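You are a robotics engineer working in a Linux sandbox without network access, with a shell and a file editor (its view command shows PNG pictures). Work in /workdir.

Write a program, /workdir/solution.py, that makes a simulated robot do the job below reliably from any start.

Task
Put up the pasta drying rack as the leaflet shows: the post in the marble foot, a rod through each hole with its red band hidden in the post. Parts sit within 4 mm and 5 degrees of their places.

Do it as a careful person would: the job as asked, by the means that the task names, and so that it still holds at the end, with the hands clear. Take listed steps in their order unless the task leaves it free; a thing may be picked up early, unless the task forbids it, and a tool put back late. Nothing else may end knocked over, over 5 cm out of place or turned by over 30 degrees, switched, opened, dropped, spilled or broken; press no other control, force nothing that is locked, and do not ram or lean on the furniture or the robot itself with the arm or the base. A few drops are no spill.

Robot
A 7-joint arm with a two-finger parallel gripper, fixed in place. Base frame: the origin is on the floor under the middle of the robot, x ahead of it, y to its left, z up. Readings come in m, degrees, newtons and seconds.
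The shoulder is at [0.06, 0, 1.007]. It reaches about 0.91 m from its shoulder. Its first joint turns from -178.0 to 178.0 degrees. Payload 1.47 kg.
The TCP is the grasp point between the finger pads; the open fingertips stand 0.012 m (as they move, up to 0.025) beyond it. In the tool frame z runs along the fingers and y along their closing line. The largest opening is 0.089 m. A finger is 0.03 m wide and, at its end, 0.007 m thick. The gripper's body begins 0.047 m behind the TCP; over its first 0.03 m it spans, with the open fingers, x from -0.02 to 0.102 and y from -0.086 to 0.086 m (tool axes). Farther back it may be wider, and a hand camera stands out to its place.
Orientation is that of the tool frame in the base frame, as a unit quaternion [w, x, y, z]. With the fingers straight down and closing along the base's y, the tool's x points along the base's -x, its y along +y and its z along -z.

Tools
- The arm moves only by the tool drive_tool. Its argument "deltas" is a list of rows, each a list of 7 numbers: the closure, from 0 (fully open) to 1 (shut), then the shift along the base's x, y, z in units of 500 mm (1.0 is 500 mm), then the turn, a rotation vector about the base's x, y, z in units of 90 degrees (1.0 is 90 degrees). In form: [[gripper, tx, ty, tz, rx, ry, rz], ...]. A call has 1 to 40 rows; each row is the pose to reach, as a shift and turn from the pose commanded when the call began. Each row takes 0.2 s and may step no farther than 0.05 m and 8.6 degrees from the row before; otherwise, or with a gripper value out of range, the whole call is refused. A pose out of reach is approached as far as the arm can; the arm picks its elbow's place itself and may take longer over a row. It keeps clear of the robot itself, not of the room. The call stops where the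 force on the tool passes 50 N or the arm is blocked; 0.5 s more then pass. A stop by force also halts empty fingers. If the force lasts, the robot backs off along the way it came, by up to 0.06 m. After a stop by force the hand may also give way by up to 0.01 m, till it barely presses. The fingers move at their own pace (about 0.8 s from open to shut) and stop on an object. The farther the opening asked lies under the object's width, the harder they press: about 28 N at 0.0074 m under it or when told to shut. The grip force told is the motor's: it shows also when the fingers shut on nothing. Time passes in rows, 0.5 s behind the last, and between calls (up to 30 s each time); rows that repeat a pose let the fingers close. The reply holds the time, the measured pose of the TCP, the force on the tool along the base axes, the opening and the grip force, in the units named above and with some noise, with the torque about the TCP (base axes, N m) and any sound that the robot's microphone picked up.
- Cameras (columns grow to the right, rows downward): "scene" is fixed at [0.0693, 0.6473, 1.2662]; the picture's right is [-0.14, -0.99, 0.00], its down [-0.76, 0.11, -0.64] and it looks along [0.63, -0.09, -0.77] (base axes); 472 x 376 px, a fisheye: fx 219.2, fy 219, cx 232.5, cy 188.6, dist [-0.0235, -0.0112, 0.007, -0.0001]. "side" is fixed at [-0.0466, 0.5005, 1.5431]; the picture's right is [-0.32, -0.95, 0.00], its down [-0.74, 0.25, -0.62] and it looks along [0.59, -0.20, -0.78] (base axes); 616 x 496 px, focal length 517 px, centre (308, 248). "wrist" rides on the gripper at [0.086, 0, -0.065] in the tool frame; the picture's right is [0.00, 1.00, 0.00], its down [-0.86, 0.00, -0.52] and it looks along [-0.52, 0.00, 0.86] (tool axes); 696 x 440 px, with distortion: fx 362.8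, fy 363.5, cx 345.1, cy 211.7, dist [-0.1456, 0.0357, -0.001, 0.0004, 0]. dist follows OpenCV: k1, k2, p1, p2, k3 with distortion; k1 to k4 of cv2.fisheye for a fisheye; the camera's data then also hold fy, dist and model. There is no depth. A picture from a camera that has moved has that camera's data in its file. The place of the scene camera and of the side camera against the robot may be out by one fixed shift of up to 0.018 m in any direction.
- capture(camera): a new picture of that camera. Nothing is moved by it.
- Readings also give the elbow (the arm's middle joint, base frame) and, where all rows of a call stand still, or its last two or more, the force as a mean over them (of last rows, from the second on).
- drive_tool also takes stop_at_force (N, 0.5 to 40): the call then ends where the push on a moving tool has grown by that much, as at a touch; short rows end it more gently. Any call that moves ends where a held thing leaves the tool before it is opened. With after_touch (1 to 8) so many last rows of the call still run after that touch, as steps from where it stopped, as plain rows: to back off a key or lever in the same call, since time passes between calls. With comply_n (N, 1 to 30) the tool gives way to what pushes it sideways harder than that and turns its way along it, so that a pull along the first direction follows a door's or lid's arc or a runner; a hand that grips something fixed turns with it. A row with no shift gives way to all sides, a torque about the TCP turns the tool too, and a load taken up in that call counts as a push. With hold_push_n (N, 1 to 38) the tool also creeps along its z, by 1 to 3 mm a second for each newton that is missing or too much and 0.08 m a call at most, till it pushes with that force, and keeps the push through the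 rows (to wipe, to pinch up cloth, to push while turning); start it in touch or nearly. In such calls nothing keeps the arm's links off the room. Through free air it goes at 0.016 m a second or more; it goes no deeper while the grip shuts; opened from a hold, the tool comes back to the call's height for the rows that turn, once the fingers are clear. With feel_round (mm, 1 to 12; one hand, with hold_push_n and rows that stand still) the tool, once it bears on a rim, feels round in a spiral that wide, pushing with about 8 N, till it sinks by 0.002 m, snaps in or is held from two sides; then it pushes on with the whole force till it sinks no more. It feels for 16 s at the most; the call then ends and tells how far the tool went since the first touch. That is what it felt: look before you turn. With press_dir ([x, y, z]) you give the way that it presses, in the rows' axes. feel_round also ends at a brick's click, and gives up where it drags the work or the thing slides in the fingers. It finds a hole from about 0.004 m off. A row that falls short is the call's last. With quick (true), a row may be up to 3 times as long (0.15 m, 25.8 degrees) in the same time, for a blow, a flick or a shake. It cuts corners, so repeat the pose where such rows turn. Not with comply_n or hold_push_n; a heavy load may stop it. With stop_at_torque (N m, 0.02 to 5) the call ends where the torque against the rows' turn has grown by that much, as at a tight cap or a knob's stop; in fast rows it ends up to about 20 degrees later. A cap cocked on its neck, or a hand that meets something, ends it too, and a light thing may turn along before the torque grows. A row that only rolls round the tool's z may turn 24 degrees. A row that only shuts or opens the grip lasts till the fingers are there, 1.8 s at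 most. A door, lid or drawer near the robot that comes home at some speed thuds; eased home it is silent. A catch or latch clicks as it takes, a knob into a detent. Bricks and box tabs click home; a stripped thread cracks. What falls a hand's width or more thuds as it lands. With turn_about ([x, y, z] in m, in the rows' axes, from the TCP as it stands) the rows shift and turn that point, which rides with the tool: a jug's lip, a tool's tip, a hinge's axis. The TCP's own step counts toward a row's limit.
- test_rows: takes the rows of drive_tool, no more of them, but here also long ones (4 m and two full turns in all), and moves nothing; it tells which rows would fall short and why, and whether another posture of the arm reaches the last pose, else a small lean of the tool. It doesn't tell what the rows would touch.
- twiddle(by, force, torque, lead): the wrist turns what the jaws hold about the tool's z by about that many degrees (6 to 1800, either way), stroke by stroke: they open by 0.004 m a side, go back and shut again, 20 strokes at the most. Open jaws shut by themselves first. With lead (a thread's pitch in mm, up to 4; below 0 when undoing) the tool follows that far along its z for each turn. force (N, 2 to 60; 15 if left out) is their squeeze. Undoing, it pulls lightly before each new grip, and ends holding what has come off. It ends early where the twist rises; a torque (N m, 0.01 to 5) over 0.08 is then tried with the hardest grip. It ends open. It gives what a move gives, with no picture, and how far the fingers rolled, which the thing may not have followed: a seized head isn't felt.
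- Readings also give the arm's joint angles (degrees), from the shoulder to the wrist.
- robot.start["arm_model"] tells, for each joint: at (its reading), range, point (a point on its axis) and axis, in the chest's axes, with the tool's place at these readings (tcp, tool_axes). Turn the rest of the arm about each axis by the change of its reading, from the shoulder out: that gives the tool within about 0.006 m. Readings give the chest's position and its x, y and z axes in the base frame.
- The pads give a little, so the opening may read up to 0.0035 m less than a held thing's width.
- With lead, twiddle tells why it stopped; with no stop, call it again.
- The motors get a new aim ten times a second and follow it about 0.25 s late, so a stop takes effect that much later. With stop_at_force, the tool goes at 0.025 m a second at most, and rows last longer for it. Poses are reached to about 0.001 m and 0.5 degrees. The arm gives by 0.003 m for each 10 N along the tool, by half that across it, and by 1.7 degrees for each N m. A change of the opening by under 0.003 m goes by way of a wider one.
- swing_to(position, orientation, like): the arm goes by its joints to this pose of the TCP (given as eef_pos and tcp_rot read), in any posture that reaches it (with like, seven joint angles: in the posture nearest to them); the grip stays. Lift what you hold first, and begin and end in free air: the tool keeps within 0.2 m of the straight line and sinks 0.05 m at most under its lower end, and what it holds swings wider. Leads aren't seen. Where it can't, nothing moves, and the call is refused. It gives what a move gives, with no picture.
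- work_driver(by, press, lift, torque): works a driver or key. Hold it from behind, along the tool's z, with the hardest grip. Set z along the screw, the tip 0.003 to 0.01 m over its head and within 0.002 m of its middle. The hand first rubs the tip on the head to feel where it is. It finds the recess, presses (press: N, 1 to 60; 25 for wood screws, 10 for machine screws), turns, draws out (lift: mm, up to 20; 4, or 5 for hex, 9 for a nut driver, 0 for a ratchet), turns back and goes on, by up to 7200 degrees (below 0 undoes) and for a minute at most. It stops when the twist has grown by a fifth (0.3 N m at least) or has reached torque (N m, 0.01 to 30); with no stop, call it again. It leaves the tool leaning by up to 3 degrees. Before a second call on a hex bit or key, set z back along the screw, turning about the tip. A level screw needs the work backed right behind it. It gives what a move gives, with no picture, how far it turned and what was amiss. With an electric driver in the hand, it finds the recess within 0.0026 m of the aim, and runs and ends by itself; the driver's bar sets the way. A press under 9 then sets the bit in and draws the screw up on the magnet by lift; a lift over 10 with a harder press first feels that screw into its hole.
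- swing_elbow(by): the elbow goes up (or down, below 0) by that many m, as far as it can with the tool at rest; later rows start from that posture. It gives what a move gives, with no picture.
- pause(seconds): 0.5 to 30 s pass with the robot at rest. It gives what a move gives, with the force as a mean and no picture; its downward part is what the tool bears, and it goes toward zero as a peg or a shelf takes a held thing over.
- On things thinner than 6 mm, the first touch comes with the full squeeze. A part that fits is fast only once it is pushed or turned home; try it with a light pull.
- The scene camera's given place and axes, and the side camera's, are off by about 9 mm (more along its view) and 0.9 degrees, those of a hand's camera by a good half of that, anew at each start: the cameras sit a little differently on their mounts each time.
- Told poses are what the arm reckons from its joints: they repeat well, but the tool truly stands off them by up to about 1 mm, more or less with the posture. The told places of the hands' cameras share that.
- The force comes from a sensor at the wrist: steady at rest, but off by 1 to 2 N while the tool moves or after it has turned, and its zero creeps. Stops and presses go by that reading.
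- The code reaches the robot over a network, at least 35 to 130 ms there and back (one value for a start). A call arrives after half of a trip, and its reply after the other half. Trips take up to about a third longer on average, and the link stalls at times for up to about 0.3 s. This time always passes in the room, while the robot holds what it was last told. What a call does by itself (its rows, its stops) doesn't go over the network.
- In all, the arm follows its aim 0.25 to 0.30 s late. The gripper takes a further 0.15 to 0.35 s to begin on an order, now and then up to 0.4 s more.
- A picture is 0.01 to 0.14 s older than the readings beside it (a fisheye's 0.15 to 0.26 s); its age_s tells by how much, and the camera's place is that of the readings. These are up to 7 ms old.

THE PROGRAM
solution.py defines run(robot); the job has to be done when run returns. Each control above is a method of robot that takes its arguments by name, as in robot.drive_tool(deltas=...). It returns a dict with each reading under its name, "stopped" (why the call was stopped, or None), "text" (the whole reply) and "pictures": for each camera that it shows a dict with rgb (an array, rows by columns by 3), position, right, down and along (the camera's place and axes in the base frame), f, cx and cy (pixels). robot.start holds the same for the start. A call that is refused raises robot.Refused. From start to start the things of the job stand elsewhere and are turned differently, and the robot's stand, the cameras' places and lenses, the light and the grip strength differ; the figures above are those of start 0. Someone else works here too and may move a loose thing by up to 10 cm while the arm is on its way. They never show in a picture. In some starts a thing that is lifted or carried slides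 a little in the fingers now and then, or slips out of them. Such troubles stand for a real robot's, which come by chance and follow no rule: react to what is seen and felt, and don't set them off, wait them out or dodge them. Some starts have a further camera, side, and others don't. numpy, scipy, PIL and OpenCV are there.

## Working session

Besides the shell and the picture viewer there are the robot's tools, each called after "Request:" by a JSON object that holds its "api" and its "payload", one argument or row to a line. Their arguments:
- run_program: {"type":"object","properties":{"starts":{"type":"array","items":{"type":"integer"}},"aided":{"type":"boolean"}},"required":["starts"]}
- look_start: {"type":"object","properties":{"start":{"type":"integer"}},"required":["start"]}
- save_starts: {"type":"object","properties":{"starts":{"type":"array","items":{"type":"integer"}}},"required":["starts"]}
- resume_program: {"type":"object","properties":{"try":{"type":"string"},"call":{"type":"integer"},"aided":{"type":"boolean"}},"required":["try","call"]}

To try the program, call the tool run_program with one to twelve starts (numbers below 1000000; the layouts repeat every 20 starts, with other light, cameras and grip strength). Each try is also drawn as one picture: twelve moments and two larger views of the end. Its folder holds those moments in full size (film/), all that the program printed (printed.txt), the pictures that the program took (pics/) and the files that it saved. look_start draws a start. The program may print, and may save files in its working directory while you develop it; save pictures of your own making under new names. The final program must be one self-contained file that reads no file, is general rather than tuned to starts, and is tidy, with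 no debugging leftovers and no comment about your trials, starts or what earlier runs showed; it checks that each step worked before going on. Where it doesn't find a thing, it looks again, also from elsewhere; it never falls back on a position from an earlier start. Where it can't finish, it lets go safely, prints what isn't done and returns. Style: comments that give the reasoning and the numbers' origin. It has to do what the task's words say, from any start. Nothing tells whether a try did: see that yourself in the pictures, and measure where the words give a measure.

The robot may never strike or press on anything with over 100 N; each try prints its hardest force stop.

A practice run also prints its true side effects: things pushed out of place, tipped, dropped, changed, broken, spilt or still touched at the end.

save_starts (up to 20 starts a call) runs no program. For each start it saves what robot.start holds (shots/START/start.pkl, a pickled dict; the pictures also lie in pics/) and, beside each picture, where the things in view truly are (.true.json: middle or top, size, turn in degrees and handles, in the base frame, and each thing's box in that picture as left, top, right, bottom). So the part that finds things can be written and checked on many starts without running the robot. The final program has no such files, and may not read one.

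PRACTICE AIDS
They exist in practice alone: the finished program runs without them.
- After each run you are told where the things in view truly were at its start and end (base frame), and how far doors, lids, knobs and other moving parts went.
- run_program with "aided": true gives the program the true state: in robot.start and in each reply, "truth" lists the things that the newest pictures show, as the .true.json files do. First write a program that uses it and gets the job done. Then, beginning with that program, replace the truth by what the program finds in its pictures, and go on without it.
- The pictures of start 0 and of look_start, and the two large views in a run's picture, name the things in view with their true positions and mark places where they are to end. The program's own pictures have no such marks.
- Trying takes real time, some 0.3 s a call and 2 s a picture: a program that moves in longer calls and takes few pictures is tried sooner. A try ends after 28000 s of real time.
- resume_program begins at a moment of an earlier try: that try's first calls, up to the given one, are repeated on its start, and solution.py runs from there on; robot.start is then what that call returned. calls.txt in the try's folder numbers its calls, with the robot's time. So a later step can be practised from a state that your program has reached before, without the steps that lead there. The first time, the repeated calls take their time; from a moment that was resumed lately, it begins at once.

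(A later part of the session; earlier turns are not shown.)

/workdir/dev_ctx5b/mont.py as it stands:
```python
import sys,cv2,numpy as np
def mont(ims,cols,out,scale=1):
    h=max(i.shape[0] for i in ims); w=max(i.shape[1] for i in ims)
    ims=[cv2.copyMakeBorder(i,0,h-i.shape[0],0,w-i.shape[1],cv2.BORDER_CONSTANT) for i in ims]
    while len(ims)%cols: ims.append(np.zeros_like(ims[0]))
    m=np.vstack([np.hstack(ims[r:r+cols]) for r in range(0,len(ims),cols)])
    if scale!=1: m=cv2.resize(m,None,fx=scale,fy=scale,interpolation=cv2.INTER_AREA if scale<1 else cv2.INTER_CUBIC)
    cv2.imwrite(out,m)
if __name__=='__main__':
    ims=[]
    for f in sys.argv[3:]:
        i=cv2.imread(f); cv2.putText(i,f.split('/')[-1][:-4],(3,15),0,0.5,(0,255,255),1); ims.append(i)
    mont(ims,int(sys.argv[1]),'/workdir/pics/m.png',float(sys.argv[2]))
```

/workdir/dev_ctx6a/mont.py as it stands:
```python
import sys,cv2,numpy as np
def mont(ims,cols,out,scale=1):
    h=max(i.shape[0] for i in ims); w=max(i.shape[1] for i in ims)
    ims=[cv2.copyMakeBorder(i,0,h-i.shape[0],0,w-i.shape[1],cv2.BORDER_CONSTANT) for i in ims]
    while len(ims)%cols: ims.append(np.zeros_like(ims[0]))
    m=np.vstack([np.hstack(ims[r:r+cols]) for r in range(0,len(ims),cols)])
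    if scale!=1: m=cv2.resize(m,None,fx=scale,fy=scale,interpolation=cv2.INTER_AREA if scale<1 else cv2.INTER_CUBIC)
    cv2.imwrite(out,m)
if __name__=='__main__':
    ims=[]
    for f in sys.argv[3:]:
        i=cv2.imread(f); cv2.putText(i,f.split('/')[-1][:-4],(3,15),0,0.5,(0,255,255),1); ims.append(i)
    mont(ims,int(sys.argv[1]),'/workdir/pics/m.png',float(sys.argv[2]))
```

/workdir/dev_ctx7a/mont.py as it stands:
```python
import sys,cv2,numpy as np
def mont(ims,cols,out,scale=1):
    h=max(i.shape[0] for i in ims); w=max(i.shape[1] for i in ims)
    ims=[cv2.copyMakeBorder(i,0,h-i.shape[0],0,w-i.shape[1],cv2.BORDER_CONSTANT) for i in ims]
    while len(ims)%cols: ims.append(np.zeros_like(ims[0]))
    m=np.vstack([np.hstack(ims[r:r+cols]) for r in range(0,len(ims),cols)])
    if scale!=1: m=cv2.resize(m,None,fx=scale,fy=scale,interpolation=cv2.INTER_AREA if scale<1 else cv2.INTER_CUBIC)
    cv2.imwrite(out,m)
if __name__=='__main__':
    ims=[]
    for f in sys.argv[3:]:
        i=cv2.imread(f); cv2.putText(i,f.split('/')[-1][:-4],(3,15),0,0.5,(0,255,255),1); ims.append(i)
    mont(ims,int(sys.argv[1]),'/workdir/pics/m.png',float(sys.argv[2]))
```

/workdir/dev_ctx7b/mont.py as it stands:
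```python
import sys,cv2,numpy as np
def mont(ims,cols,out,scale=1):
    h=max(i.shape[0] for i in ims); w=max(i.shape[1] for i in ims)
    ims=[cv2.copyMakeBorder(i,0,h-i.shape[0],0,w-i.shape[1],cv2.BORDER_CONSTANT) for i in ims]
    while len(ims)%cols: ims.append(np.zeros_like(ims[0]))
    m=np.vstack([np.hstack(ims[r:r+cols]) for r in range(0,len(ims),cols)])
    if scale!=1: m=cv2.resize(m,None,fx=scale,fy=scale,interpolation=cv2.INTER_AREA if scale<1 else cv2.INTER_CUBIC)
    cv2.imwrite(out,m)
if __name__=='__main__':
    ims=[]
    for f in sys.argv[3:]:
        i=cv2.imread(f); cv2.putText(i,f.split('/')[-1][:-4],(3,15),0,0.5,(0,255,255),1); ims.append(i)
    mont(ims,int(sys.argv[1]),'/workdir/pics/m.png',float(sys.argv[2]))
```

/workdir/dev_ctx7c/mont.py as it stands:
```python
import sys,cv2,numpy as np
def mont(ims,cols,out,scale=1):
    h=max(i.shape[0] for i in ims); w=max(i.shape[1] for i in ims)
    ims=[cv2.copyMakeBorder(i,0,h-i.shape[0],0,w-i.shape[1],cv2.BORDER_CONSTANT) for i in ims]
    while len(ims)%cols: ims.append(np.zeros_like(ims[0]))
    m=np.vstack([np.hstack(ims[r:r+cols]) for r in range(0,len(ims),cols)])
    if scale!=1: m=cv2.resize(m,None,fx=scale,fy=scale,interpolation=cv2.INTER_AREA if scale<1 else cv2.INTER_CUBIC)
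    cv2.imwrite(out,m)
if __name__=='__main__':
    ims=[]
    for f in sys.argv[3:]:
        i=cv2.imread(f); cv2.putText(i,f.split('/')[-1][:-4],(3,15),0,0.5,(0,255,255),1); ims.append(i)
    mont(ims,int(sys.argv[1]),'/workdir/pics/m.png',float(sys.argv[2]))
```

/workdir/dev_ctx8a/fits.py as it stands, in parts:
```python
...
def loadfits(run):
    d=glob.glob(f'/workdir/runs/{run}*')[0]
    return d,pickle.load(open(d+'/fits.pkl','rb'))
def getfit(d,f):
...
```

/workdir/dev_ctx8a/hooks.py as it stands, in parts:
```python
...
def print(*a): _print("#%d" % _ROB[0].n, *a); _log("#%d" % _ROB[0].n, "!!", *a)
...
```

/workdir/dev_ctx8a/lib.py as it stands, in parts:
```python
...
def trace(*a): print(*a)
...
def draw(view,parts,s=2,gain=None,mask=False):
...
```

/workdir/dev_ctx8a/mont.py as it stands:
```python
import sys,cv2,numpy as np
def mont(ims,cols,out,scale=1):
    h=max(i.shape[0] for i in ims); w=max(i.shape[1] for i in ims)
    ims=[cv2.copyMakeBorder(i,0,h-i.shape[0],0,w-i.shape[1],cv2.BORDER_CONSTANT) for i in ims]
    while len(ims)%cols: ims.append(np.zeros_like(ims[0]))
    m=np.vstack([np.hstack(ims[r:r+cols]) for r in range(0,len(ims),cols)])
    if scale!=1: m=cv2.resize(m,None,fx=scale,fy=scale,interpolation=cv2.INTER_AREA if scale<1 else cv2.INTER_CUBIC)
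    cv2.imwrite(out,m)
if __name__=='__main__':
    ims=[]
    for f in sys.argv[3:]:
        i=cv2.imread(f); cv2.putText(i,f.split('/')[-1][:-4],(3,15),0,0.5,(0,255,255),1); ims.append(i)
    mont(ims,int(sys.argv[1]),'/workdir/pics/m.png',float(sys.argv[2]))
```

View /workdir/pics/m.png

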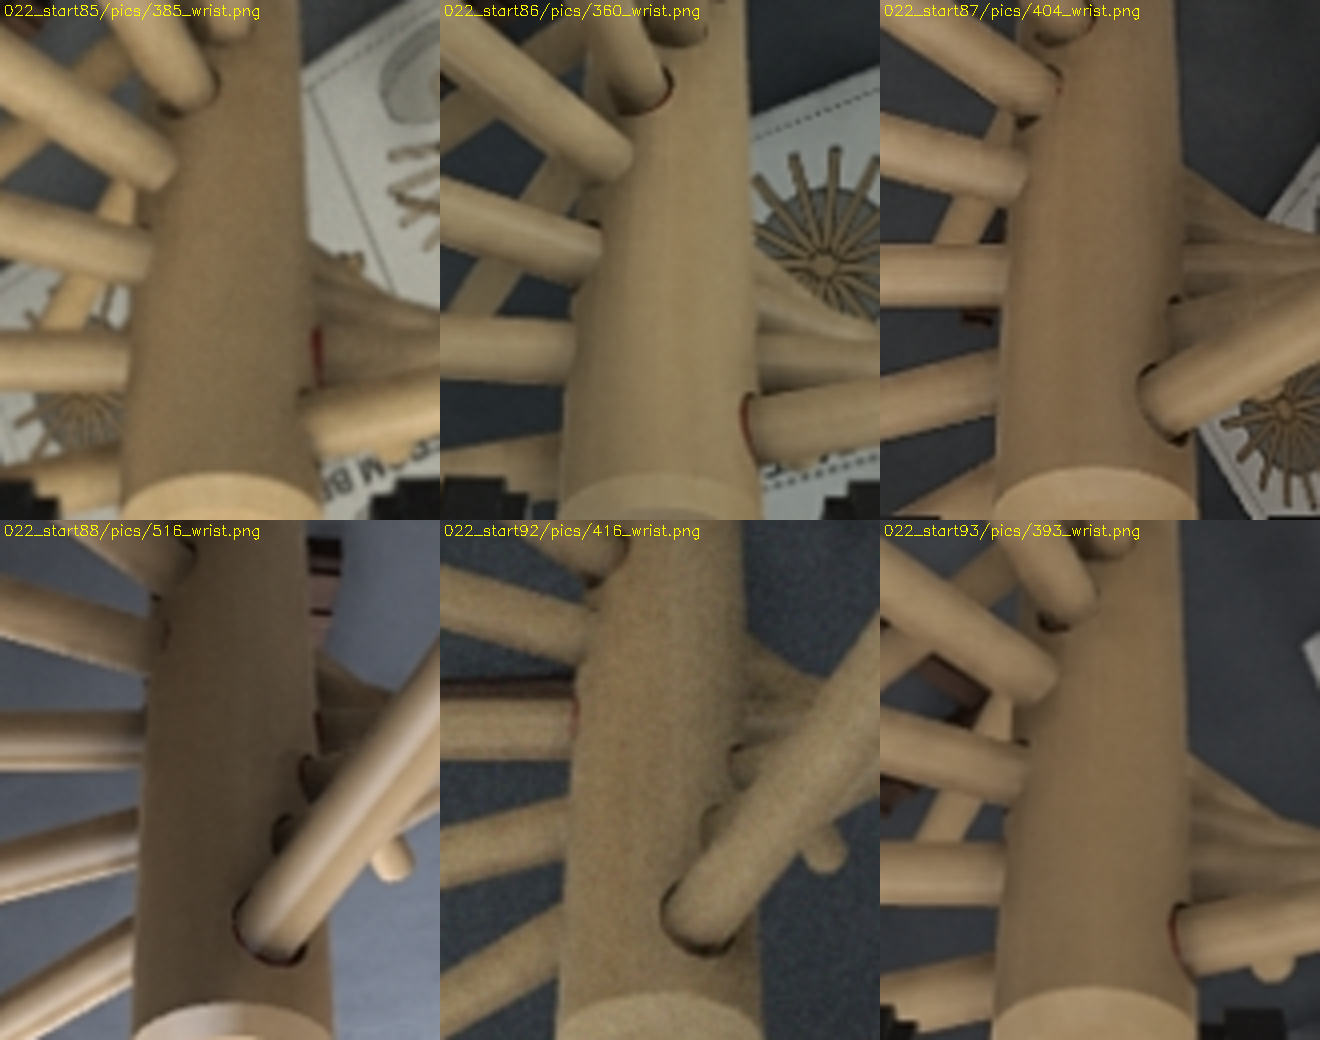

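```bash
cd /workdir; cat dev/fits.py dev/hooks.py dev/lib.py dev/ed.py; cat runs/022_start85/pics/333_wrist.json; ls runs/021_start72 | head -20
```

```text
# usage: fits.py RUNPREFIX [cols scale call...]   (lists fits, or draws the last fit made at those calls)
from lib import *
SH={v.outline.__name__:v for v in list(globals().values()) if isinstance(v,Shape) and v.outline}
def loadfits(run):
    d=glob.glob(f'/workdir/runs/{run}*')[0]
    return d,pickle.load(open(d+'/fits.pkl','rb'))
def getfit(d,f):
    pics=sorted(glob.glob(d+'/pics/*_wrist.png'),key=lambda n:int(n.split('/')[-1].split('_')[0]))
    m=Part(None,Pose(*f['mount']))
    z=Unknown(np.radians([0.01, 0.2, 0.2, 0.2, 0.2, 0.2, 0.01])); z.off=f['zeros']
    V=[View(dict(meta,rgb=cv2.imread(pics[n])[...,::-1]),Stance(Pose(*t[0]),t[1],t[2],z),g,m) for n,meta,t,g in f['views']]
    for v,x in zip(V,f['views']): v.jitter.off=x[2][3]
    P=[]
    for name,pose,prior,slack,seen,share in f['parts']:
        p=Part(SH[name],Pose(*prior)); p.pose=Pose(*pose); p.slack=slack; p.off=p.prior.offset(p.pose); P.append(p)
    return V,P
if __name__=='__main__':
    d,F=loadfits(sys.argv[1])
    if len(sys.argv)==2:
        for f in F: print(f['call'],[v[0] for v in f['views']],[(p[0][:4],int(p[4]),round(float(p[5]),2)) for p in f['parts']])
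    else:
        ims=[]
        for c in sys.argv[4:]:
            V,P=getfit(d,[f for f in F if f['call']<=int(c.rstrip('a'))][-1])
            for v in (V if c.endswith('a') else V[-1:]):
                im=draw(v,P,float(sys.argv[3])); cv2.putText(im,c,(3,15),0,0.5,(0,255,255)); ims.append(im)
        mont(ims,int(sys.argv[2]),'/workdir/pics/m.png')


# ---- development tracing
import pickle as _pk, time as _tm
_FITS, _ROB = [], [None]
_MODEL = {'arm_model': {'at': [75.27, -21.92, 0.34, 132.83, 0.11, 68.97, -104.55], 'range': [[-175.0, 175.0], [-116.0, 118.0], [-175.0, 175.0], [-3.0, 181.0], [-175.0, 175.0], [-95.0, 178.0], [-175.0, 175.0]], 'point': [[0.06, 0.0, 0.0], [0.06, 0.0, 0.0], [0.0322, -0.1058, 0.2718], [0.0443, -0.0586, 0.2914], [0.1309, 0.278, 0.2415], [0.1309, 0.278, 0.2415], [0.15, 0.3518, 0.1447]], 'axis': [[0.0, 0.0, 1.0], [-0.9671, 0.2542, 0.0], [-0.0949, -0.361, 0.9277], [-0.9685, 0.249, -0.0022], [0.2333, 0.9045, -0.357], [-0.9683, 0.2496, -0.0004], [0.0009, 0.0019, -1.0]], 'slides': [False, False, False, False, False, False, False], 'tcp': [0.1501, 0.3521, -0.0051], 'tool_axes': [[-1.0, -0.0016, -0.0009], [-0.0016, 1.0, 0.0019], [0.0009, 0.0019, -1.0]]}, 'chest position': [0.0, -0.0, 1.0069], 'chest axes': [[1.0, 0.0, 0.0], [0.0, 1.0, 0.0], [0.0, 0.0, 1.0]]}
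def _fmt(x):
    if isinstance(x, Pose):
        return "<" + " ".join("%.1f" % v for v in x.p * 1000) + " | " + " ".join("%.2f" % v for v in turn_between(np.eye(3), x.R)) + ">"
    if isinstance(x, (np.ndarray, list, tuple)): return "[" + " ".join(_fmt(v) for v in x) + "]"
    if isinstance(x, (float, np.floating)): return "%.4g" % round(float(x), 4)
    return str(x)
_print = print
def _log(*a):
    with open("trace.txt", "a") as f: _print(*a, file=f)
def print(*a): _print("#%d" % _ROB[0].n, *a); _log("#%d" % _ROB[0].n, "!!", *a)
def trace(*a): _log("#%d" % _ROB[0].n, *map(_fmt, a))
_vi = View.__init__
def _init(s, picture, *a):
    _vi(s, picture, *a); s.num = _ROB[0].pics; s.meta = {k: v for k, v in picture.items() if k != "rgb"}
View.__init__ = _init
def trace_fit(views, parts):
    pp = lambda p: (p.p, p.R)
    v = views[-1]
    _FITS.append(dict(call=_ROB[0].n, views=[(v.num, v.meta, (pp(v.stance.told), v.stance.points, v.stance.axes, v.jitter.off), v.gap) for v in views], mount=pp(v.mount.pose), mount0=pp(v.mount.prior), zeros=v.stance.zeros.off,
                      parts=[(getattr(p.shape.outline,'__name__','rim_outline'), pp(p.pose), pp(p.prior), p.slack, p.seen, p.share) for p in parts]))
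class _Wrap:
    def __init__(s, r):
        s.r, s.start, s.Refused, s.n, s.pics = r, dict(r.start), r.Refused, 0, 0
        if "wrist" not in (s.start.get("pictures") or {}) or "joint angles" not in s.start or "arm_model" not in s.start:
            _log("resumed", list(s.start))
            s.start.update(r.pause(seconds=0.5)); s.start["pictures"] = r.capture(camera="wrist")["pictures"]
            for k, v in _MODEL.items(): s.start.setdefault(k, v)
        s.joints = s.start["joint angles"]
    def __getattr__(s, name):
        def call(**kw):
            s.n += 1
            try: out = getattr(s.r, name)(**kw)
            except s.Refused as e:
                _log("#%d" % s.n, "REFUSED", name, str(e)[:40], np.int32(s.joints), np.int32(kw.get("like", []))); raise
            s.joints = out.get("joint angles", s.joints)
            if name == "capture" and kw["camera"] == "wrist": s.pics += 1
            if out.get("stopped"): _log("#%d" % s.n, "stopped:", out["stopped"].replace("the force on the tool changed by as much as was asked", "limit").split("; the commanded")[0][:150], out.get("wrist_force"))
            for k in out:
                if "sound" in k or "hear" in k: _log("#%d" % s.n, "SOUND", k, out[k])
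            s.last = out
            if name != "capture": open("texts.txt", "a").write("#%d %s %s\n%s\n" % (s.n, name, {k: v for k, v in kw.items() if k != "deltas"}, out.get("text")))
            return out
        return call
_run = run
def run(robot):
    _ROB[0] = _Wrap(robot); del _FITS[:]; t = _tm.time(); c = _tm.process_time()
    try: _run(_ROB[0])
    finally:
        _pk.dump(_FITS, open("fits.pkl", "wb"))
        print("real %.0f cpu %.0f pics %d" % (_tm.time() - t, _tm.process_time() - c, _ROB[0].pics))
import glob,pickle,sys,json
sys.path.insert(0,'/workdir/dev'); sys.path.insert(0,'/workdir')
from mont import mont
def trace(*a): print(*a)
def trace_fit(*a): pass
for f in sorted(glob.glob('/workdir/dev/p[0-9]_*.py')): exec(compile(open(f).read(),f,'exec'))
np.set_printoptions(precision=4,suppress=True,linewidth=200)
def draw(view,parts,s=2,gain=None,mask=False):
    gain=gain or 230/np.percentile(view.rgb,99.5)
    im=cv2.resize(np.uint8(np.clip(view.rgb[...,::-1]*gain,0,255)),None,fx=s,fy=s,interpolation=cv2.INTER_CUBIC)
    if mask:
        c,_=cv2.findContours(cv2.resize(np.uint8(1-view.clear()),None,fx=s,fy=s,interpolation=0),cv2.RETR_LIST,cv2.CHAIN_APPROX_SIMPLE); cv2.drawContours(im,c,-1,(255,100,0),1)
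    for p in parts:
        tc=view.camera.inv()*p.pose
        for u in view.pixels(tc(p.shape.outline(tc.inv().p)[:,:3])):
            if abs(u).max()<3000: cv2.circle(im,tuple(int(round(x)) for x in (u+0.5)*s-0.5),1,(0,255,0) if p.shape.radius<0.01 else (255,0,255),-1)
    return im
def show(pose,ref=None):
    o=(ref or Pose()).offset(pose); return np.round(np.r_[o[:3]*1000,np.degrees(o[3:])],2)
def toolof(l):
    q=l['tcp_rot']; return Pose(l['eef_pos'],Rotation.from_quat([*q[1:],q[0]]).as_matrix())
class Fake:
    class Refused(Exception): pass
    def __init__(s,start): s.start=start
def pic_view(run,num,gap=0.024):
    "View of a picture of a run, with the run's final mount (joint zeros ignored)"
    from PIL import Image
    cam=lambda m: Pose(m['position'],Rotation.from_matrix(np.column_stack([m[k] for k in('right','down','along')])).as_matrix())
    m=json.load(open(f'/workdir/runs/{run}/pics/{num:03d}_wrist.json')); m['rgb']=np.array(Image.open(f'/workdir/runs/{run}/pics/{num:03d}_wrist.png').convert('RGB'))
    if run not in _FC: _FC[run]=pickle.load(open(f'/workdir/runs/{run}/fits.pkl','rb'))[-1]
    F=_FC[run]; mount=Part(None,Pose(*F['mount']))
    told=cam(m)*Pose(*F['mount0']).inv()
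    return View(m,Stance(told,np.zeros((7,3)),np.zeros((7,3)),Unknown([1]*7)),gap,mount)
_FC={}
def sub(f,a,b):
    f='/workdir/dev/'+f; t=open(f).read(); assert t.count(a)==1,(f,a,t.count(a)); open(f,'w').write(t.replace(a,b))
def between(f,a,b,new):
    f='/workdir/dev/'+f; t=open(f).read(); i=t.index(a); j=t.index(b,i) if b else len(t); open(f,'w').write(t[:i]+new+t[j:])
P1,P2,P3,P4,P5,P6='p1_geom.py p2_edges.py p3_find.py p4_arm.py p5_job.py p6_work.py'.split()
{"position": [0.3934, 0.2478, 1.0387], "right": [-1.0, -0.0038, -0.0021], "down": [-0.0039, 0.6241, 0.7814], "along": [-0.0016, 0.7814, -0.6241], "f": 362.8, "cx": 345.1, "cy": 211.7, "fy": 363.5, "dist": [-0.1456, 0.0357, -0.001, 0.0004, 0], "model": "radial", "age_s": 0.095}calls.txt
film
film.png
fits.pkl
pics
printed.txt
solution.py
texts.txt
trace.txt
```

```bash
cd /workdir; python3 dev/mont.py 2 1.2 runs/022_start85/pics/333_wrist.png runs/022_start85/pics/365_wrist.png runs/022_start85/pics/376_wrist.png runs/022_start85/pics/385_wrist.png
```

```text
(no output)
```

View /workdir/pics/m.png

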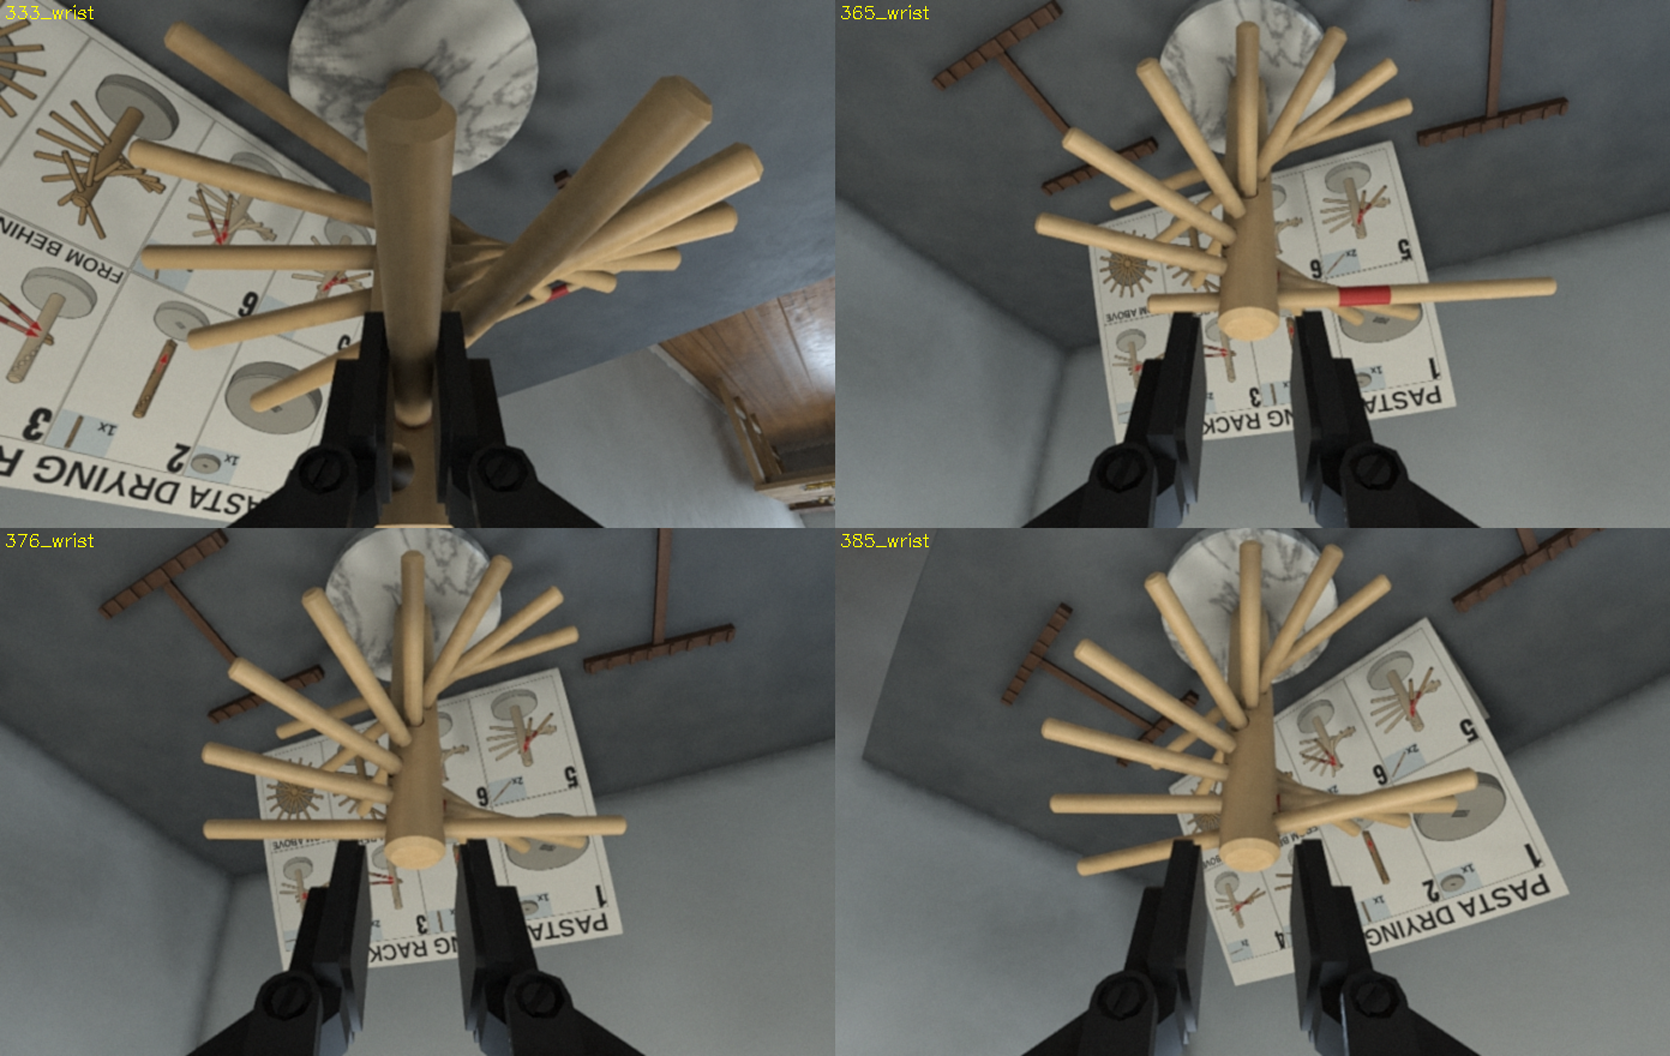

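```bash
cd /workdir; cat > /tmp/zoom.py <<'E'
import sys,glob,cv2,numpy as np
sys.path.insert(0,'/workdir/dev')
from mont import mont
ims=[]
for n in (338,365,376,385):
    f=f'runs/022_start85/pics/{n}_wrist.png'
    im=cv2.resize(cv2.imread(f)[180:290,160:560],None,fx=3.5,fy=3.5,interpolation=cv2.INTER_CUBIC)
    cv2.putText(im,f[5:],(3,15),0,0.5,(0,255,255)); ims.append(im)
mont(ims,1,f'/workdir/pics/m.png')
E
python3 /tmp/zoom.py; grep -n "#DEV" dev/p5_job.py dev/p6_work.py; grep -h "rack\|offs" runs/021_start72/trace.txt | tail -30
```

```text
dev/p5_job.py:122:        trace("post", post.prior.inv() * post.pose, post.pose.p * 1000, post.seen, post.share)  #DEV
dev/p5_job.py:138:            if rod.share > 0.5: trace("   sits", k, home.inv()(rod.pose.p) * 1000, np.degrees(rod.pose.R[2, 2]), rod.seen, rod.share)  #DEV
dev/p5_job.py:143:        trace_fit(views, self.rack)  #DEV
dev/p5_job.py:151:        trace("confirm", rod.pose.p * 1000, rod.pose.R[:, 2], len(views), rod.seen, rod.share)  #DEV
dev/p5_job.py:181:        trace("survey", self.foot.pose, self.room.leaflet, len(self.loose), self.post and self.post.pose(0.117 * Z))  #DEV
dev/p5_job.py:201:        trace("mount", self.arm.mount.prior.inv() * self.arm.mount.pose, np.degrees(self.arm.zeros.off).round(2), self.foot.pose, [round(p.share, 2) for p in parts])  #DEV
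dev/p5_job.py:229:                trace("leaflet", self.room.leaflet)  #DEV
dev/p6_work.py:166:        trace("held", arm.held.inv() * arm.pose.inv() * part.pose, part.seen, part.share, arm.gap)  #DEV
dev/p6_work.py:209:        trace("post", post.pose(0.117 * Z), post.share)  #DEV
dev/p6_work.py:224:        trace("post", post.prior.inv() * post.pose, post.seen, post.share)  #DEV
dev/p6_work.py:251:        trace("touch", touch, "sunk", depth(0, 0), arm.force)  #DEV
dev/p6_work.py:333:        trace("costs", list(grip_costs.values()))  #DEV
dev/p6_work.py:356:        trace("rod", rod.prior.inv() * rod.pose, rod.pose.p[2], rod.seen, rod.share)  #DEV
dev/p6_work.py:419:        trace("pushed" if arrived else "JAM", k, self.hole(k, side).inv() * arm.load.pose, (arm.force @ self.hole(k, side).R).round(1))  #DEV
dev/p6_work.py:438:        trace_fit([view], [self.post, arm.load])  #DEV
dev/p6_work.py:445:        trace("on line", arm.load.pose.inv()(self.hole(k).p) * 1000)  #DEV
#395 !! The rack is up.
```

View /workdir/pics/m.png

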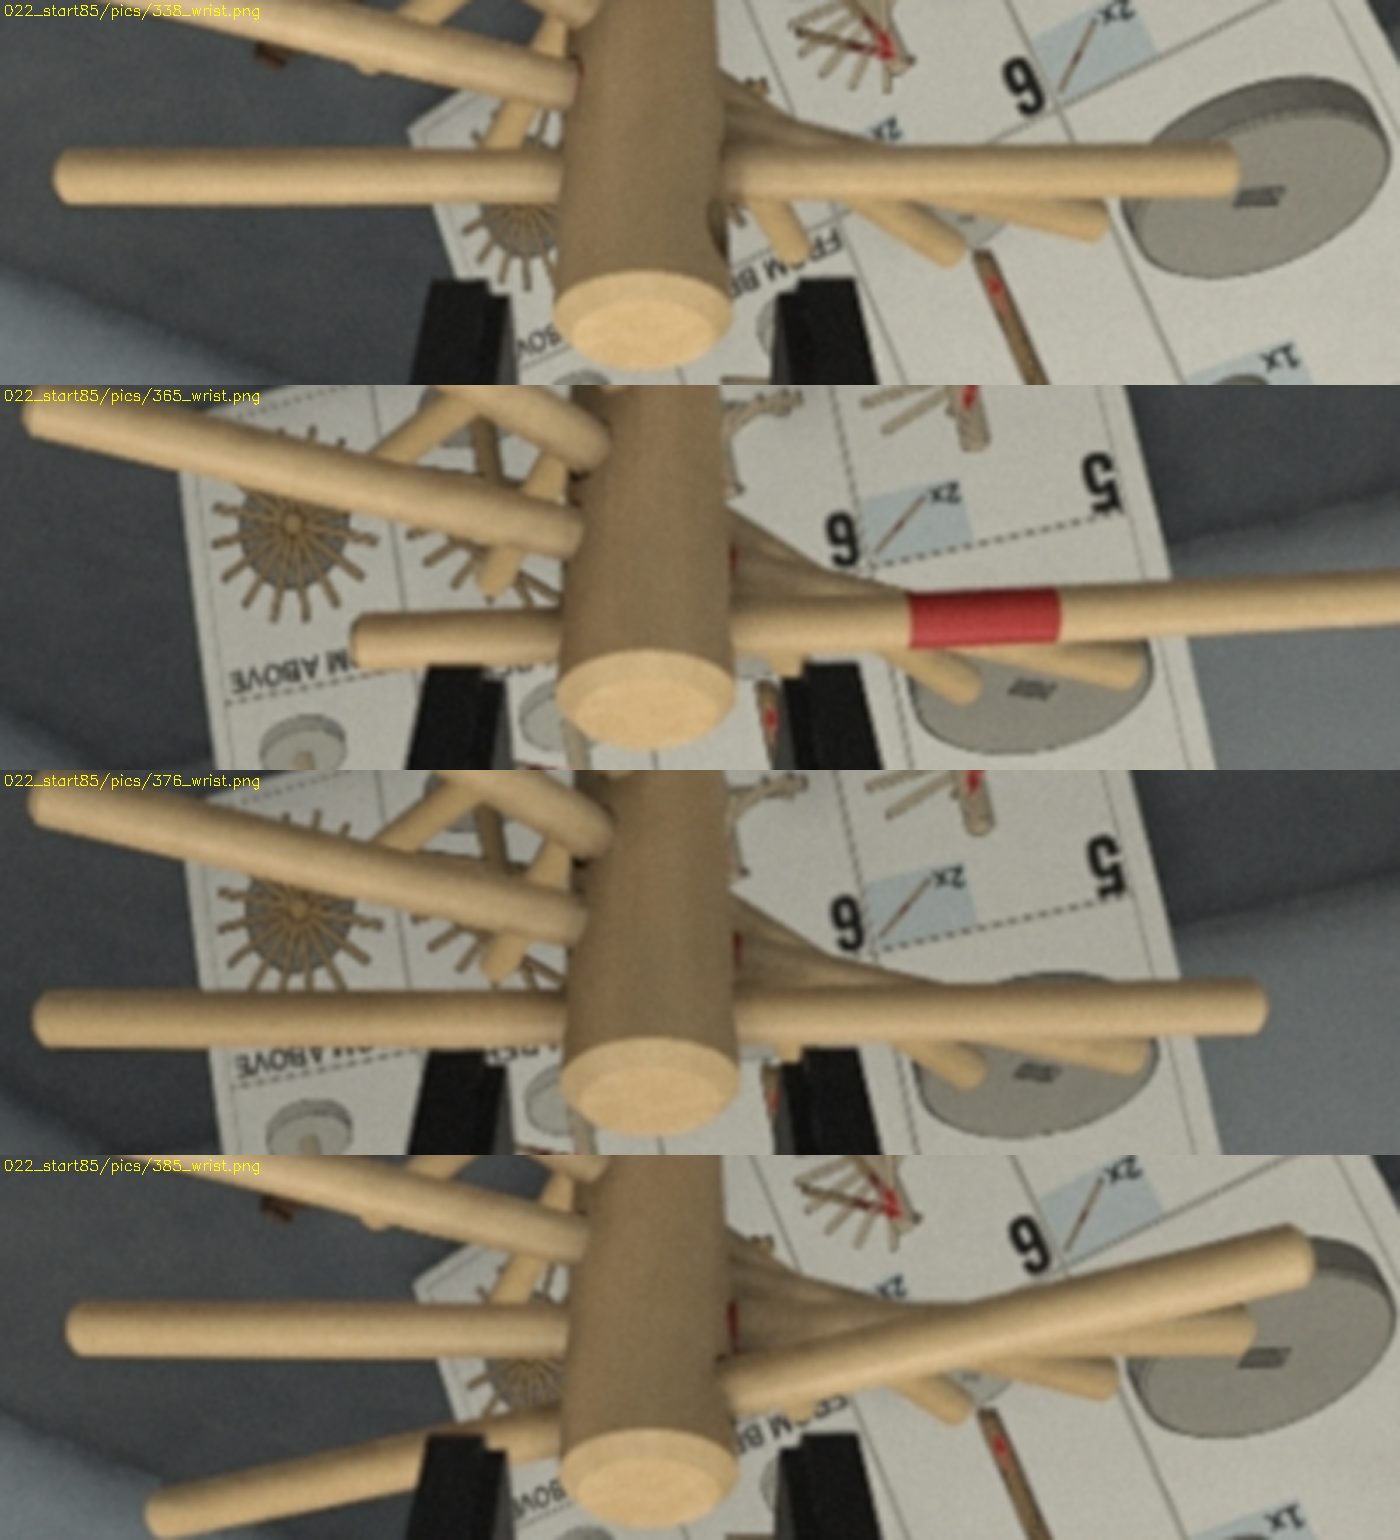

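```bash
cd /workdir; cat > /tmp/st.py <<'E'
import glob,re,numpy as np
allf=[]
for d in sorted(glob.glob('runs/021_*')+glob.glob('runs/020_*')):
    hist={}
    ev=[]
    for l in open(d+'/trace.txt'):
        m=re.match(r'#(\d+)\s+sits (\d) \[(\S+) (\S+) (\S+)\]',l)
        if m: ev.append((int(m[1]),'s',int(m[2]),float(m[5])))
        m=re.match(r'#(\d+) (pushed|JAM) (\d)',l)
        if m: ev.append((int(m[1]),m[2],int(m[3]),0))
    # first full look
    calls={}
    for c,t,k,v in ev:
        if t=='s': calls.setdefault(c,{})[k]=v
    full=[c for c in calls if len(calls[c])==8]
    c0=full[0]
    own={}
    for c,t,k,v in ev:
        if t=='s' and c<c0 and len(calls[c])==1: own[k]=v
    print(d[5:],'own',[round(own.get(k,9),1) for k in range(8)],'end',[round(calls[c0][k],1) for k in range(8)], [(t,k,round(v,1)) for c,t,k,v in ev if c>c0 and (t!='s' or len(calls[c])==1)])
    allf+=list(calls[c0].values())
a=np.abs(allf); print([(t,(a>t).mean().round(3)) for t in (0.6,1,1.2,1.4,1.6,2)])
E
python3 /tmp/st.py
```

```text
020_start45 own [-0.8, -0.2, -0.0, -0.8, -0.2, 0.3, 0.9, 0.3] end [-1.6, -1.4, -0.8, -0.5, -1.1, -1.0, -0.4, 0.3] []
020_start61 own [0.0, -0.5, 0.8, -0.3, -0.5, 1.0, -0.5, -0.7] end [-1.6, -0.4, 0.5, -2.6, 0.3, 1.1, -0.9, -0.3] [('s', 3, -1.4)]
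020_start62 own [0.9, 0.2, 0.4, 0.5, -0.5, -0.9, 0.1, 0.0] end [0.0, -0.4, -0.9, -1.8, -2.9, 0.2, 1.2, 2.4] [('s', 4, -2.5), ('pushed', 4, 0), ('s', 4, 0.9), ('s', 7, 2.1), ('pushed', 7, 0), ('s', 7, -2.4), ('pushed', 7, 0), ('s', 7, 1.3)]
020_start63 own [-0.8, -0.9, 0.1, -0.7, -0.4, -0.8, 0.6, -1.0] end [-0.8, -0.6, 0.5, -0.5, 0.5, 0.2, 1.5, -1.1] []
020_start64 own [-0.8, -0.3, -0.5, -0.8, 0.0, 1.0, 1.2, 1.5] end [-1.2, 0.2, -0.6, -1.0, -0.2, 1.1, 1.5, -0.8] []
020_start65 own [-0.6, -0.3, -0.3, -0.2, -0.5, -0.8, 0.2, -0.4] end [-1.0, -0.2, -0.0, -0.1, -0.1, -0.3, -0.5, 0.2] []
020_start66 own [-1.1, 0.8, -0.3, -0.6, -0.8, 0.3, 0.6, -0.6] end [-0.6, 0.5, -0.1, 0.2, 0.3, 0.7, 1.3, 0.1] []
020_start67 own [0.2, -0.8, -0.8, 0.5, 0.4, 0.9, 0.8, 0.4] end [-0.5, -1.1, -0.9, 0.3, 0.2, 1.4, 1.3, -0.7] []
020_start68 own [-0.9, 0.7, 0.7, -0.7, 0.2, 0.3, 0.7, -0.4] end [-0.8, -0.1, -0.1, -0.3, 1.2, 1.3, 1.4, 0.3] []
020_start69 own [0.3, 0.4, 1.5, -0.6, 0.7, -0.1, -0.2, -0.7] end [-0.4, 0.6, 2.0, 4.4, 0.6, -0.0, 0.5, -2.1] [('s', 3, 4.3), ('pushed', 3, 0), ('s', 3, 0.4), ('s', 7, -1.8)]
020_start70 own [-0.4, 0.9, -1.7, -1.1, -0.8, -0.3, -1.5, -1.4] end [-0.3, -0.7, 0.4, 0.4, -1.4, 0.0, 2.4, -1.6] [('s', 6, 0.0)]
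020_start71 own [1.2, 1.4, -0.8, 0.7, 0.5, 0.5, 1.2, 1.0] end [0.9, 1.5, -0.1, 0.3, 0.4, 0.4, 1.4, 1.1] []
021_start72 own [0.4, -0.3, -0.2, -0.5, -0.6, 0.8, 0.4, -0.7] end [0.9, -0.2, 0.4, -0.6, -1.8, 1.0, 1.8, -0.3] []
021_start73 own [-0.5, -0.6, -0.1, -0.5, 0.2, -0.9, -0.1, 0.2] end [-0.2, -0.8, 0.5, -0.1, 2.2, -0.7, -0.1, 0.2] [('s', 4, 1.0)]
021_start74 own [-0.5, -0.4, -0.8, 0.2, -0.5, -0.4, -0.9, -0.0] end [-0.6, -0.3, -0.4, 0.3, 0.1, -0.2, -0.7, -4.0] [('s', 7, -1.8)]
021_start75 own [-0.8, 0.6, 0.2, -0.2, -0.1, 0.3, 0.2, 0.4] end [-1.3, 1.1, 2.1, 2.8, 0.8, 1.4, 1.2, -0.0] [('s', 2, 2.4), ('pushed', 2, 0), ('s', 2, -0.2), ('s', 3, 2.7), ('pushed', 3, 0), ('s', 3, 0.0)]
021_start76 own [0.1, 0.9, 0.6, -0.5, 0.5, -0.4, -0.0, -1.1] end [0.5, 0.8, 0.6, 0.5, 0.6, -0.5, 0.2, -0.7] []
021_start77 own [0.4, 0.8, 0.8, 0.3, -1.2, 0.8, -0.5, 0.2] end [0.7, 0.1, 0.9, 1.0, -1.5, -0.5, -0.8, 1.0] []
021_start78 own [-0.3, -0.5, 0.1, 0.2, -0.3, -0.5, -0.2, -0.1] end [-0.3, -0.2, 0.3, 0.3, 0.1, 0.3, -0.1, -4.4] [('s', 7, -2.6), ('pushed', 7, 0), ('s', 7, 1.3)]
021_start79 own [-0.5, -0.8, -0.2, -0.7, -0.1, -0.0, -0.4, -0.5] end [-1.0, -0.6, -0.5, -0.8, -0.2, -0.4, -1.1, 0.0] []
021_start80 own [-0.4, 0.0, 0.2, -0.8, 0.3, 0.7, 0.1, 0.4] end [-0.2, 0.7, 0.5, 0.1, 1.1, 1.3, 0.9, -2.4] [('s', 7, -2.4), ('pushed', 7, 0), ('s', 7, 1.2)]
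021_start81 own [-0.5, 0.1, 1.0, -0.9, 0.0, 0.6, -0.7, -1.0] end [-0.7, 0.5, 1.5, -1.2, -0.4, 1.0, -0.6, -0.3] []
021_start82 own [-0.8, 0.8, -0.0, 0.3, -0.2, -0.6, -1.1, -0.9] end [-1.3, 0.6, -0.4, 0.0, -0.9, -2.9, -1.6, -1.8] [('s', 5, -2.5), ('pushed', 5, 0), ('s', 5, -0.5)]
021_start83 own [0.2, 0.5, -0.2, -0.3, 0.0, 0.5, 0.2, -0.5] end [-0.9, 0.5, -0.2, 0.7, 1.2, 2.3, 0.7, -0.4] [('s', 5, 2.5), ('pushed', 5, 0), ('s', 5, -0.0)]
[(0.6, np.float64(0.5)), (1, np.float64(0.307)), (1.2, np.float64(0.229)), (1.4, np.float64(0.156)), (1.6, np.float64(0.12)), (2, np.float64(0.073))]
```

```bash
cd /workdir; for r in 021_start78 021_start80 021_start74; do echo $r; grep -n "" runs/$r/trace.txt | tail -42 | grep -v "sits [0-6]" | cut -c1-170; done
```

```text
021_start78
175:#337 held <-2.2 -0.1 -0.1 | 0.04 -1.93 0.00> 62 0.9194 0.0115
176:#337 post <-0.2 0.3 0.0 | -0.02 -0.04 0.15> [570.3 373 772.4] 96 0.9271
177:#340 held <-0.0 -0.0 0.1 | -0.00 0.03 -0.00> 62 0.9677 0.0115
178:#340 on line [0.6526 0.6816 160.1]
179:#343 pushed 7 <1.4 0.2 0.2 | 0.09 -2.90 0.16> [0.1 0.2 -0.2]
180:#346 held <1.9 -0.1 -8.5 | 0.08 1.08 0.00> 26 0.8462 0.0115
181:#346 on line [-2.528 0.1081 8.718]
182:#348 travel [-12.93 0] 0.46 [101 -11 -53 105 -19 64 -150] 1
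183:#351 post <-0.5 0.9 0.6 | 0.00 -0.17 -0.00> [571 372.8 773] 69 0.942
184:#351    sits 7 [0.8553 0.8751 -0.051] 0.3861 58 0.8793
185:#351 travel [-45.03 0] 0.07 [83 8 -35 87 -12 74 -120] 1
186:#354 travel [45.55 0] 0.41 [8 7 13 87 15 75 117] 1
187:#357 post <-0.5 0.0 -0.2 | -0.03 0.04 -0.00> [570.3 373.4 772.2] 106 0.8774
195:#357    sits 7 [0.8293 -0.0377 -4.369] 0.9072 93 0.7634
196:#357 travel [-13.1 0] 0.5 [99 -11 -52 105 -18 64 -151] 1
197:#360 post <-0.6 0.2 0.6 | -0.01 -0.14 -0.02> [570.9 373.7 772.7] 73 0.9315
198:#360    sits 7 [0.6694 0.7239 -2.555] 0.7626 56 0.8929
199:#360 travel [180 [-0.105 20] 0] 0.59 [13 34 5 50 16 96 87] 1
200:#364 pushed 7 <-0.2 0.3 0.2 | 0.18 0.41 -0.12> [-0.1 0.5 0.2]
201:#367 travel [-13.11 0] 0.45 [101 -11 -54 104 -19 64 -150] 1
202:#370 post <-0.4 0.6 0.4 | -0.00 -0.14 0.00> [571 373.2 772.6] 70 0.9
203:#370    sits 7 [0.6469 0.6165 1.262] -0.1419 60 0.8833
204:#370 travel [-45.02 0] 0.07 [82 8 -34 87 -12 74 -120] 1
205:#373 travel [45.29 0] 0.41 [6 7 15 87 15 75 117] 1
206:#376 post <0.1 -0.1 -0.2 | -0.02 0.01 -0.00> [570.2 373.4 771.9] 104 0.8846
214:#376    sits 7 [0.8412 0.0496 -1.77] 0.7699 88 0.8409
215:#376 !! The rack is up.
216:#376 !! real 1386 cpu 96 pics 77
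021_start80
171:#332 held <-0.2 -0.1 0.2 | -0.04 0.02 -0.00> 61 0.9508 0.0115
172:#332 post <-1.2 0.8 0.7 | 0.07 -0.04 -0.09> [535.7 408.5 772.7] 103 0.9029
173:#335 held <0.0 0.1 0.1 | -0.03 0.13 -0.00> 61 0.9344 0.0115
174:#335 on line [-1.506 -0.4303 160]
175:#338 pushed 7 <1.1 -0.3 0.1 | 0.12 -2.89 -0.14> [-0.2 -0.2 -0.2]
176:#341 held <2.4 -0.2 -9.3 | 0.12 1.52 0.00> 27 0.8148 0.0115
177:#341 on line [-2.976 0.3441 9.393]
178:#343 travel [-17.67 0] 0.42 [68 -7 -19 106 -12 63 -150] 1
179:#346 post <0.2 0.3 0.2 | -0.03 0.02 0.00> [534.4 407.9 772.2] 66 0.9242
180:#346    sits 7 [1.048 0.4505 0.4145] 1.001 58 0.8793
181:#346 travel [-44.98 0] 0.07 [92 6 -39 91 -13 73 -119] 1
182:#349 travel [44.81 0] 0.41 [7 6 19 89 15 74 117] 1
183:#352 post <-0.8 0.9 0.2 | 0.13 0.18 -0.02> [535.5 408.2 772.2] 106 0.8868
191:#352    sits 7 [0.4443 -0.4215 -2.429] 0.5727 77 0.8701
192:#352 travel [-17.6 0] 0.46 [69 -7 -20 106 -12 63 -150] 1
193:#355 post <0.2 -0.3 0.1 | -0.05 0.03 -0.00> [535.2 408.2 772.3] 67 0.9254
194:#355    sits 7 [0.6338 -0.0675 -2.433] 0.437 56 0.8571
195:#355 travel [180 [-0.105 20] 0] 0.58 [16 26 5 62 17 90 89] 1
196:#359 pushed 7 <0.4 0.2 0.0 | 0.23 0.51 -0.10> [0.5 -0.1 0.3]
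197:#362 travel [-17.6 0] 0.41 [69 -7 -20 106 -12 63 -150] 1
198:#365 post <0.4 -0.0 0.1 | 0.02 0.02 -0.00> [535.2 407.9 772.3] 65 0.9385
199:#365    sits 7 [0.6235 0.5257 1.226] 0.1974 58 0.8966
200:#365 travel [-45.02 0] 0.07 [90 5 -36 91 -13 73 -118] 1
201:#368 travel [44.38 0] 0.41 [7 6 19 90 15 74 118] 1
202:#371 post <0.2 -0.1 0.2 | -0.01 0.01 -0.00> [535.3 408.1 772.3] 99 0.9091
210:#371    sits 7 [0.1399 0.1637 -0.2311] -0.5165 79 0.8354
211:#371 !! The rack is up.
212:#371 !! real 1322 cpu 92 pics 73
021_start74
151:#291 held <0.1 0.0 0.0 | 0.00 0.05 0.00> 18 0.8 0.0115
152:#291 on line [-0.4101 -0.3008 0.1983]
153:#293 travel [-34.9 0] 0.41 [38 -9 9 107 -14 68 -128] 1
154:#296 post <-0.4 -1.1 -0.3 | -0.02 0.09 -0.04> [534.3 336.8 771.8] 68 0.9412
156:#296 costs [inf 2.143 inf inf inf 1.62 inf 0.7505 1.768 1.939 3.268 1.742 2.259 3.229]
157:#296 travel [-0.05 20 0 1] 1.36 [-3 25 9 111 17 28 125] 2
158:#300 rod <0.6 -1.3 0.4 | -0.09 0.16 0.00> 0.7585 69 1
159:#305 held <0.7 -0.3 -1.2 | 0.03 -0.22 0.00> 50 0.98 0.0115
160:#305 route [0.03 True]
161:#305 travel [180 -0.4] 0.67 [-3 0 4 97 18 91 66] 3
162:#310 held <-0.0 0.0 -0.0 | -0.02 -0.01 0.00> 50 0.96 0.0115
163:#310 post <-0.2 -0.1 0.3 | 0.03 -0.07 0.03> [534.9 336 772.5] 100 0.92
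164:#313 held <-0.0 -0.0 -0.0 | 0.03 -0.02 0.00> 50 0.9 0.0115
165:#313 on line [0.5316 0.6038 159.7]
166:#316 pushed 7 <1.4 -0.2 0.5 | 0.17 -2.77 0.09> [-0.5 0.2 -0.2]
167:#319 held <0.3 0.0 -0.2 | 0.01 0.07 0.00> 18 0.65 0.0115
168:#319 on line [-0.9976 0.1786 -0.3812]
169:#321 travel [-12.14 0] 0.46 [78 -19 -31 115 -20 64 -150] 1
170:#324 post <0.5 -0.4 -0.3 | 0.06 0.05 0.02> [534.2 335.6 771.9] 68 0.9118
171:#324    sits 7 [0.3777 -0.2032 -1.669] 0.0316 58 0.8793
172:#324 travel [180 [-0.105 20] 0] 0.56 [8 21 7 70 17 91 81] 1
173:#328 pushed 7 <0.1 0.0 0.5 | 0.24 0.02 0.09> [0.1 0.1 0.1]
174:#331 travel [-12.15 0] 0.45 [76 -19 -30 115 -19 64 -151] 1
175:#334 post <0.2 -0.9 -0.3 | -0.01 0.06 0.06> [534 336.3 771.9] 68 0.8971
176:#334    sits 7 [0.3028 -0.4393 -0.0333] 0.2979 58 0.9483
177:#334 travel [-44.98 0] 0.08 [43 -3 7 100 -17 73 -115] 1
178:#337 travel [45.81 0] 0.4 [77 -2 -58 97 16 74 114] 1
179:#340 post <-0.1 -0.6 -0.4 | 0.01 -0.02 0.00> [534.5 336.3 771.8] 97 0.9072
187:#340    sits 7 [0.7764 -0.1944 -3.96] 0.8033 96 0.8438
188:#340 travel [-12.2 0] 0.51 [78 -20 -32 115 -20 64 -150] 1
189:#343 post <0.3 -0.5 -0.1 | -0.05 0.06 0.00> [533.9 336.4 771.7] 66 0.9394
190:#343    sits 7 [0.5183 -0.2548 -1.754] 0.603 57 0.9123
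191:#343 !! The rack is up.
192:#343 !! real 1292 cpu 87 pics 69
```

```bash
cd /workdir; cat > /tmp/z2.py <<'E'
from fits import *
ims=[]
for a in sys.argv[1:]:
    run,c=a.split(':'); d,F=loadfits(run)
    V,P=getfit(d,[f for f in F if f['call']<=int(c)][-1])
    s=2.2
    im=draw(V[-1],[P[0],P[-1]],s)[int(200*s):int(295*s),int(150*s):int(540*s)].copy(); cv2.putText(im,a,(3,15),0,0.5,(0,255,255)); ims.append(im)
mont(ims,2,'/workdir/pics/m.png')
E
cd dev; PYTHONPATH=.:$PYTHONPATH python3 /tmp/z2.py 021_start80:346 021_start80:355 021_start78:351 021_start78:360 021_start74:334 021_start74:343 021_start80:365 021_start78:370; cd ..; awk '/^#34[3-9]|^#35[0-5]/{p=1} /^#356/{p=0} p' runs/021_start80/texts.txt | grep "^#\|time_s\|force\|sound" | cut -c1-100
```

```text
#343 drive_tool {'stop_at_force': 7}
time_s: 787.5
wrist_force: [-0.1, 0.0, -0.2]
grip_force: 0.1
#344 swing_to {'position': [0.42971897001375997, 0.35902897005518497, 1.1161809060892203], 'orientat
time_s: 793.8
wrist_force: [-0.1, -0.3, 0.0]
grip_force: 0.0
#345 pause {'seconds': 0.5}
time_s: 795.0
wrist_force: [0.0, -0.1, 0.0]
mean force: [-0.09, -0.15, -0.08]
grip_force: 0.1
#347 swing_to {'position': [0.4181419426998328, 0.4120282055229053, 1.1156402091650204], 'orientatio
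time_s: 797.5
wrist_force: [-0.7, -0.2, -0.5]
grip_force: 0.0
#348 pause {'seconds': 0.5}
time_s: 798.6
wrist_force: [-0.2, -0.2, 0.0]
mean force: [-0.26, -0.29, 0.0]
grip_force: 0.1
#350 swing_to {'position': [0.5284541791008167, 0.2906277839724852, 1.1156796265750109], 'orientatio
time_s: 804.7
wrist_force: [-0.4, -0.1, -0.1]
grip_force: 0.2
#351 pause {'seconds': 0.5}
time_s: 805.8
wrist_force: [-0.2, -0.2, 0.1]
mean force: [-0.16, -0.11, -0.01]
grip_force: 0.2
#353 swing_to {'position': [0.4290951074363365, 0.35827764570341974, 1.1156114783611024], 'orientati
time_s: 817.0
wrist_force: [0.0, -0.3, 0.1]
grip_force: 0.1
#354 pause {'seconds': 0.5}
time_s: 818.1
wrist_force: [-0.1, -0.4, 0.2]
mean force: [-0.09, -0.37, 0.31]
grip_force: 0.0
```

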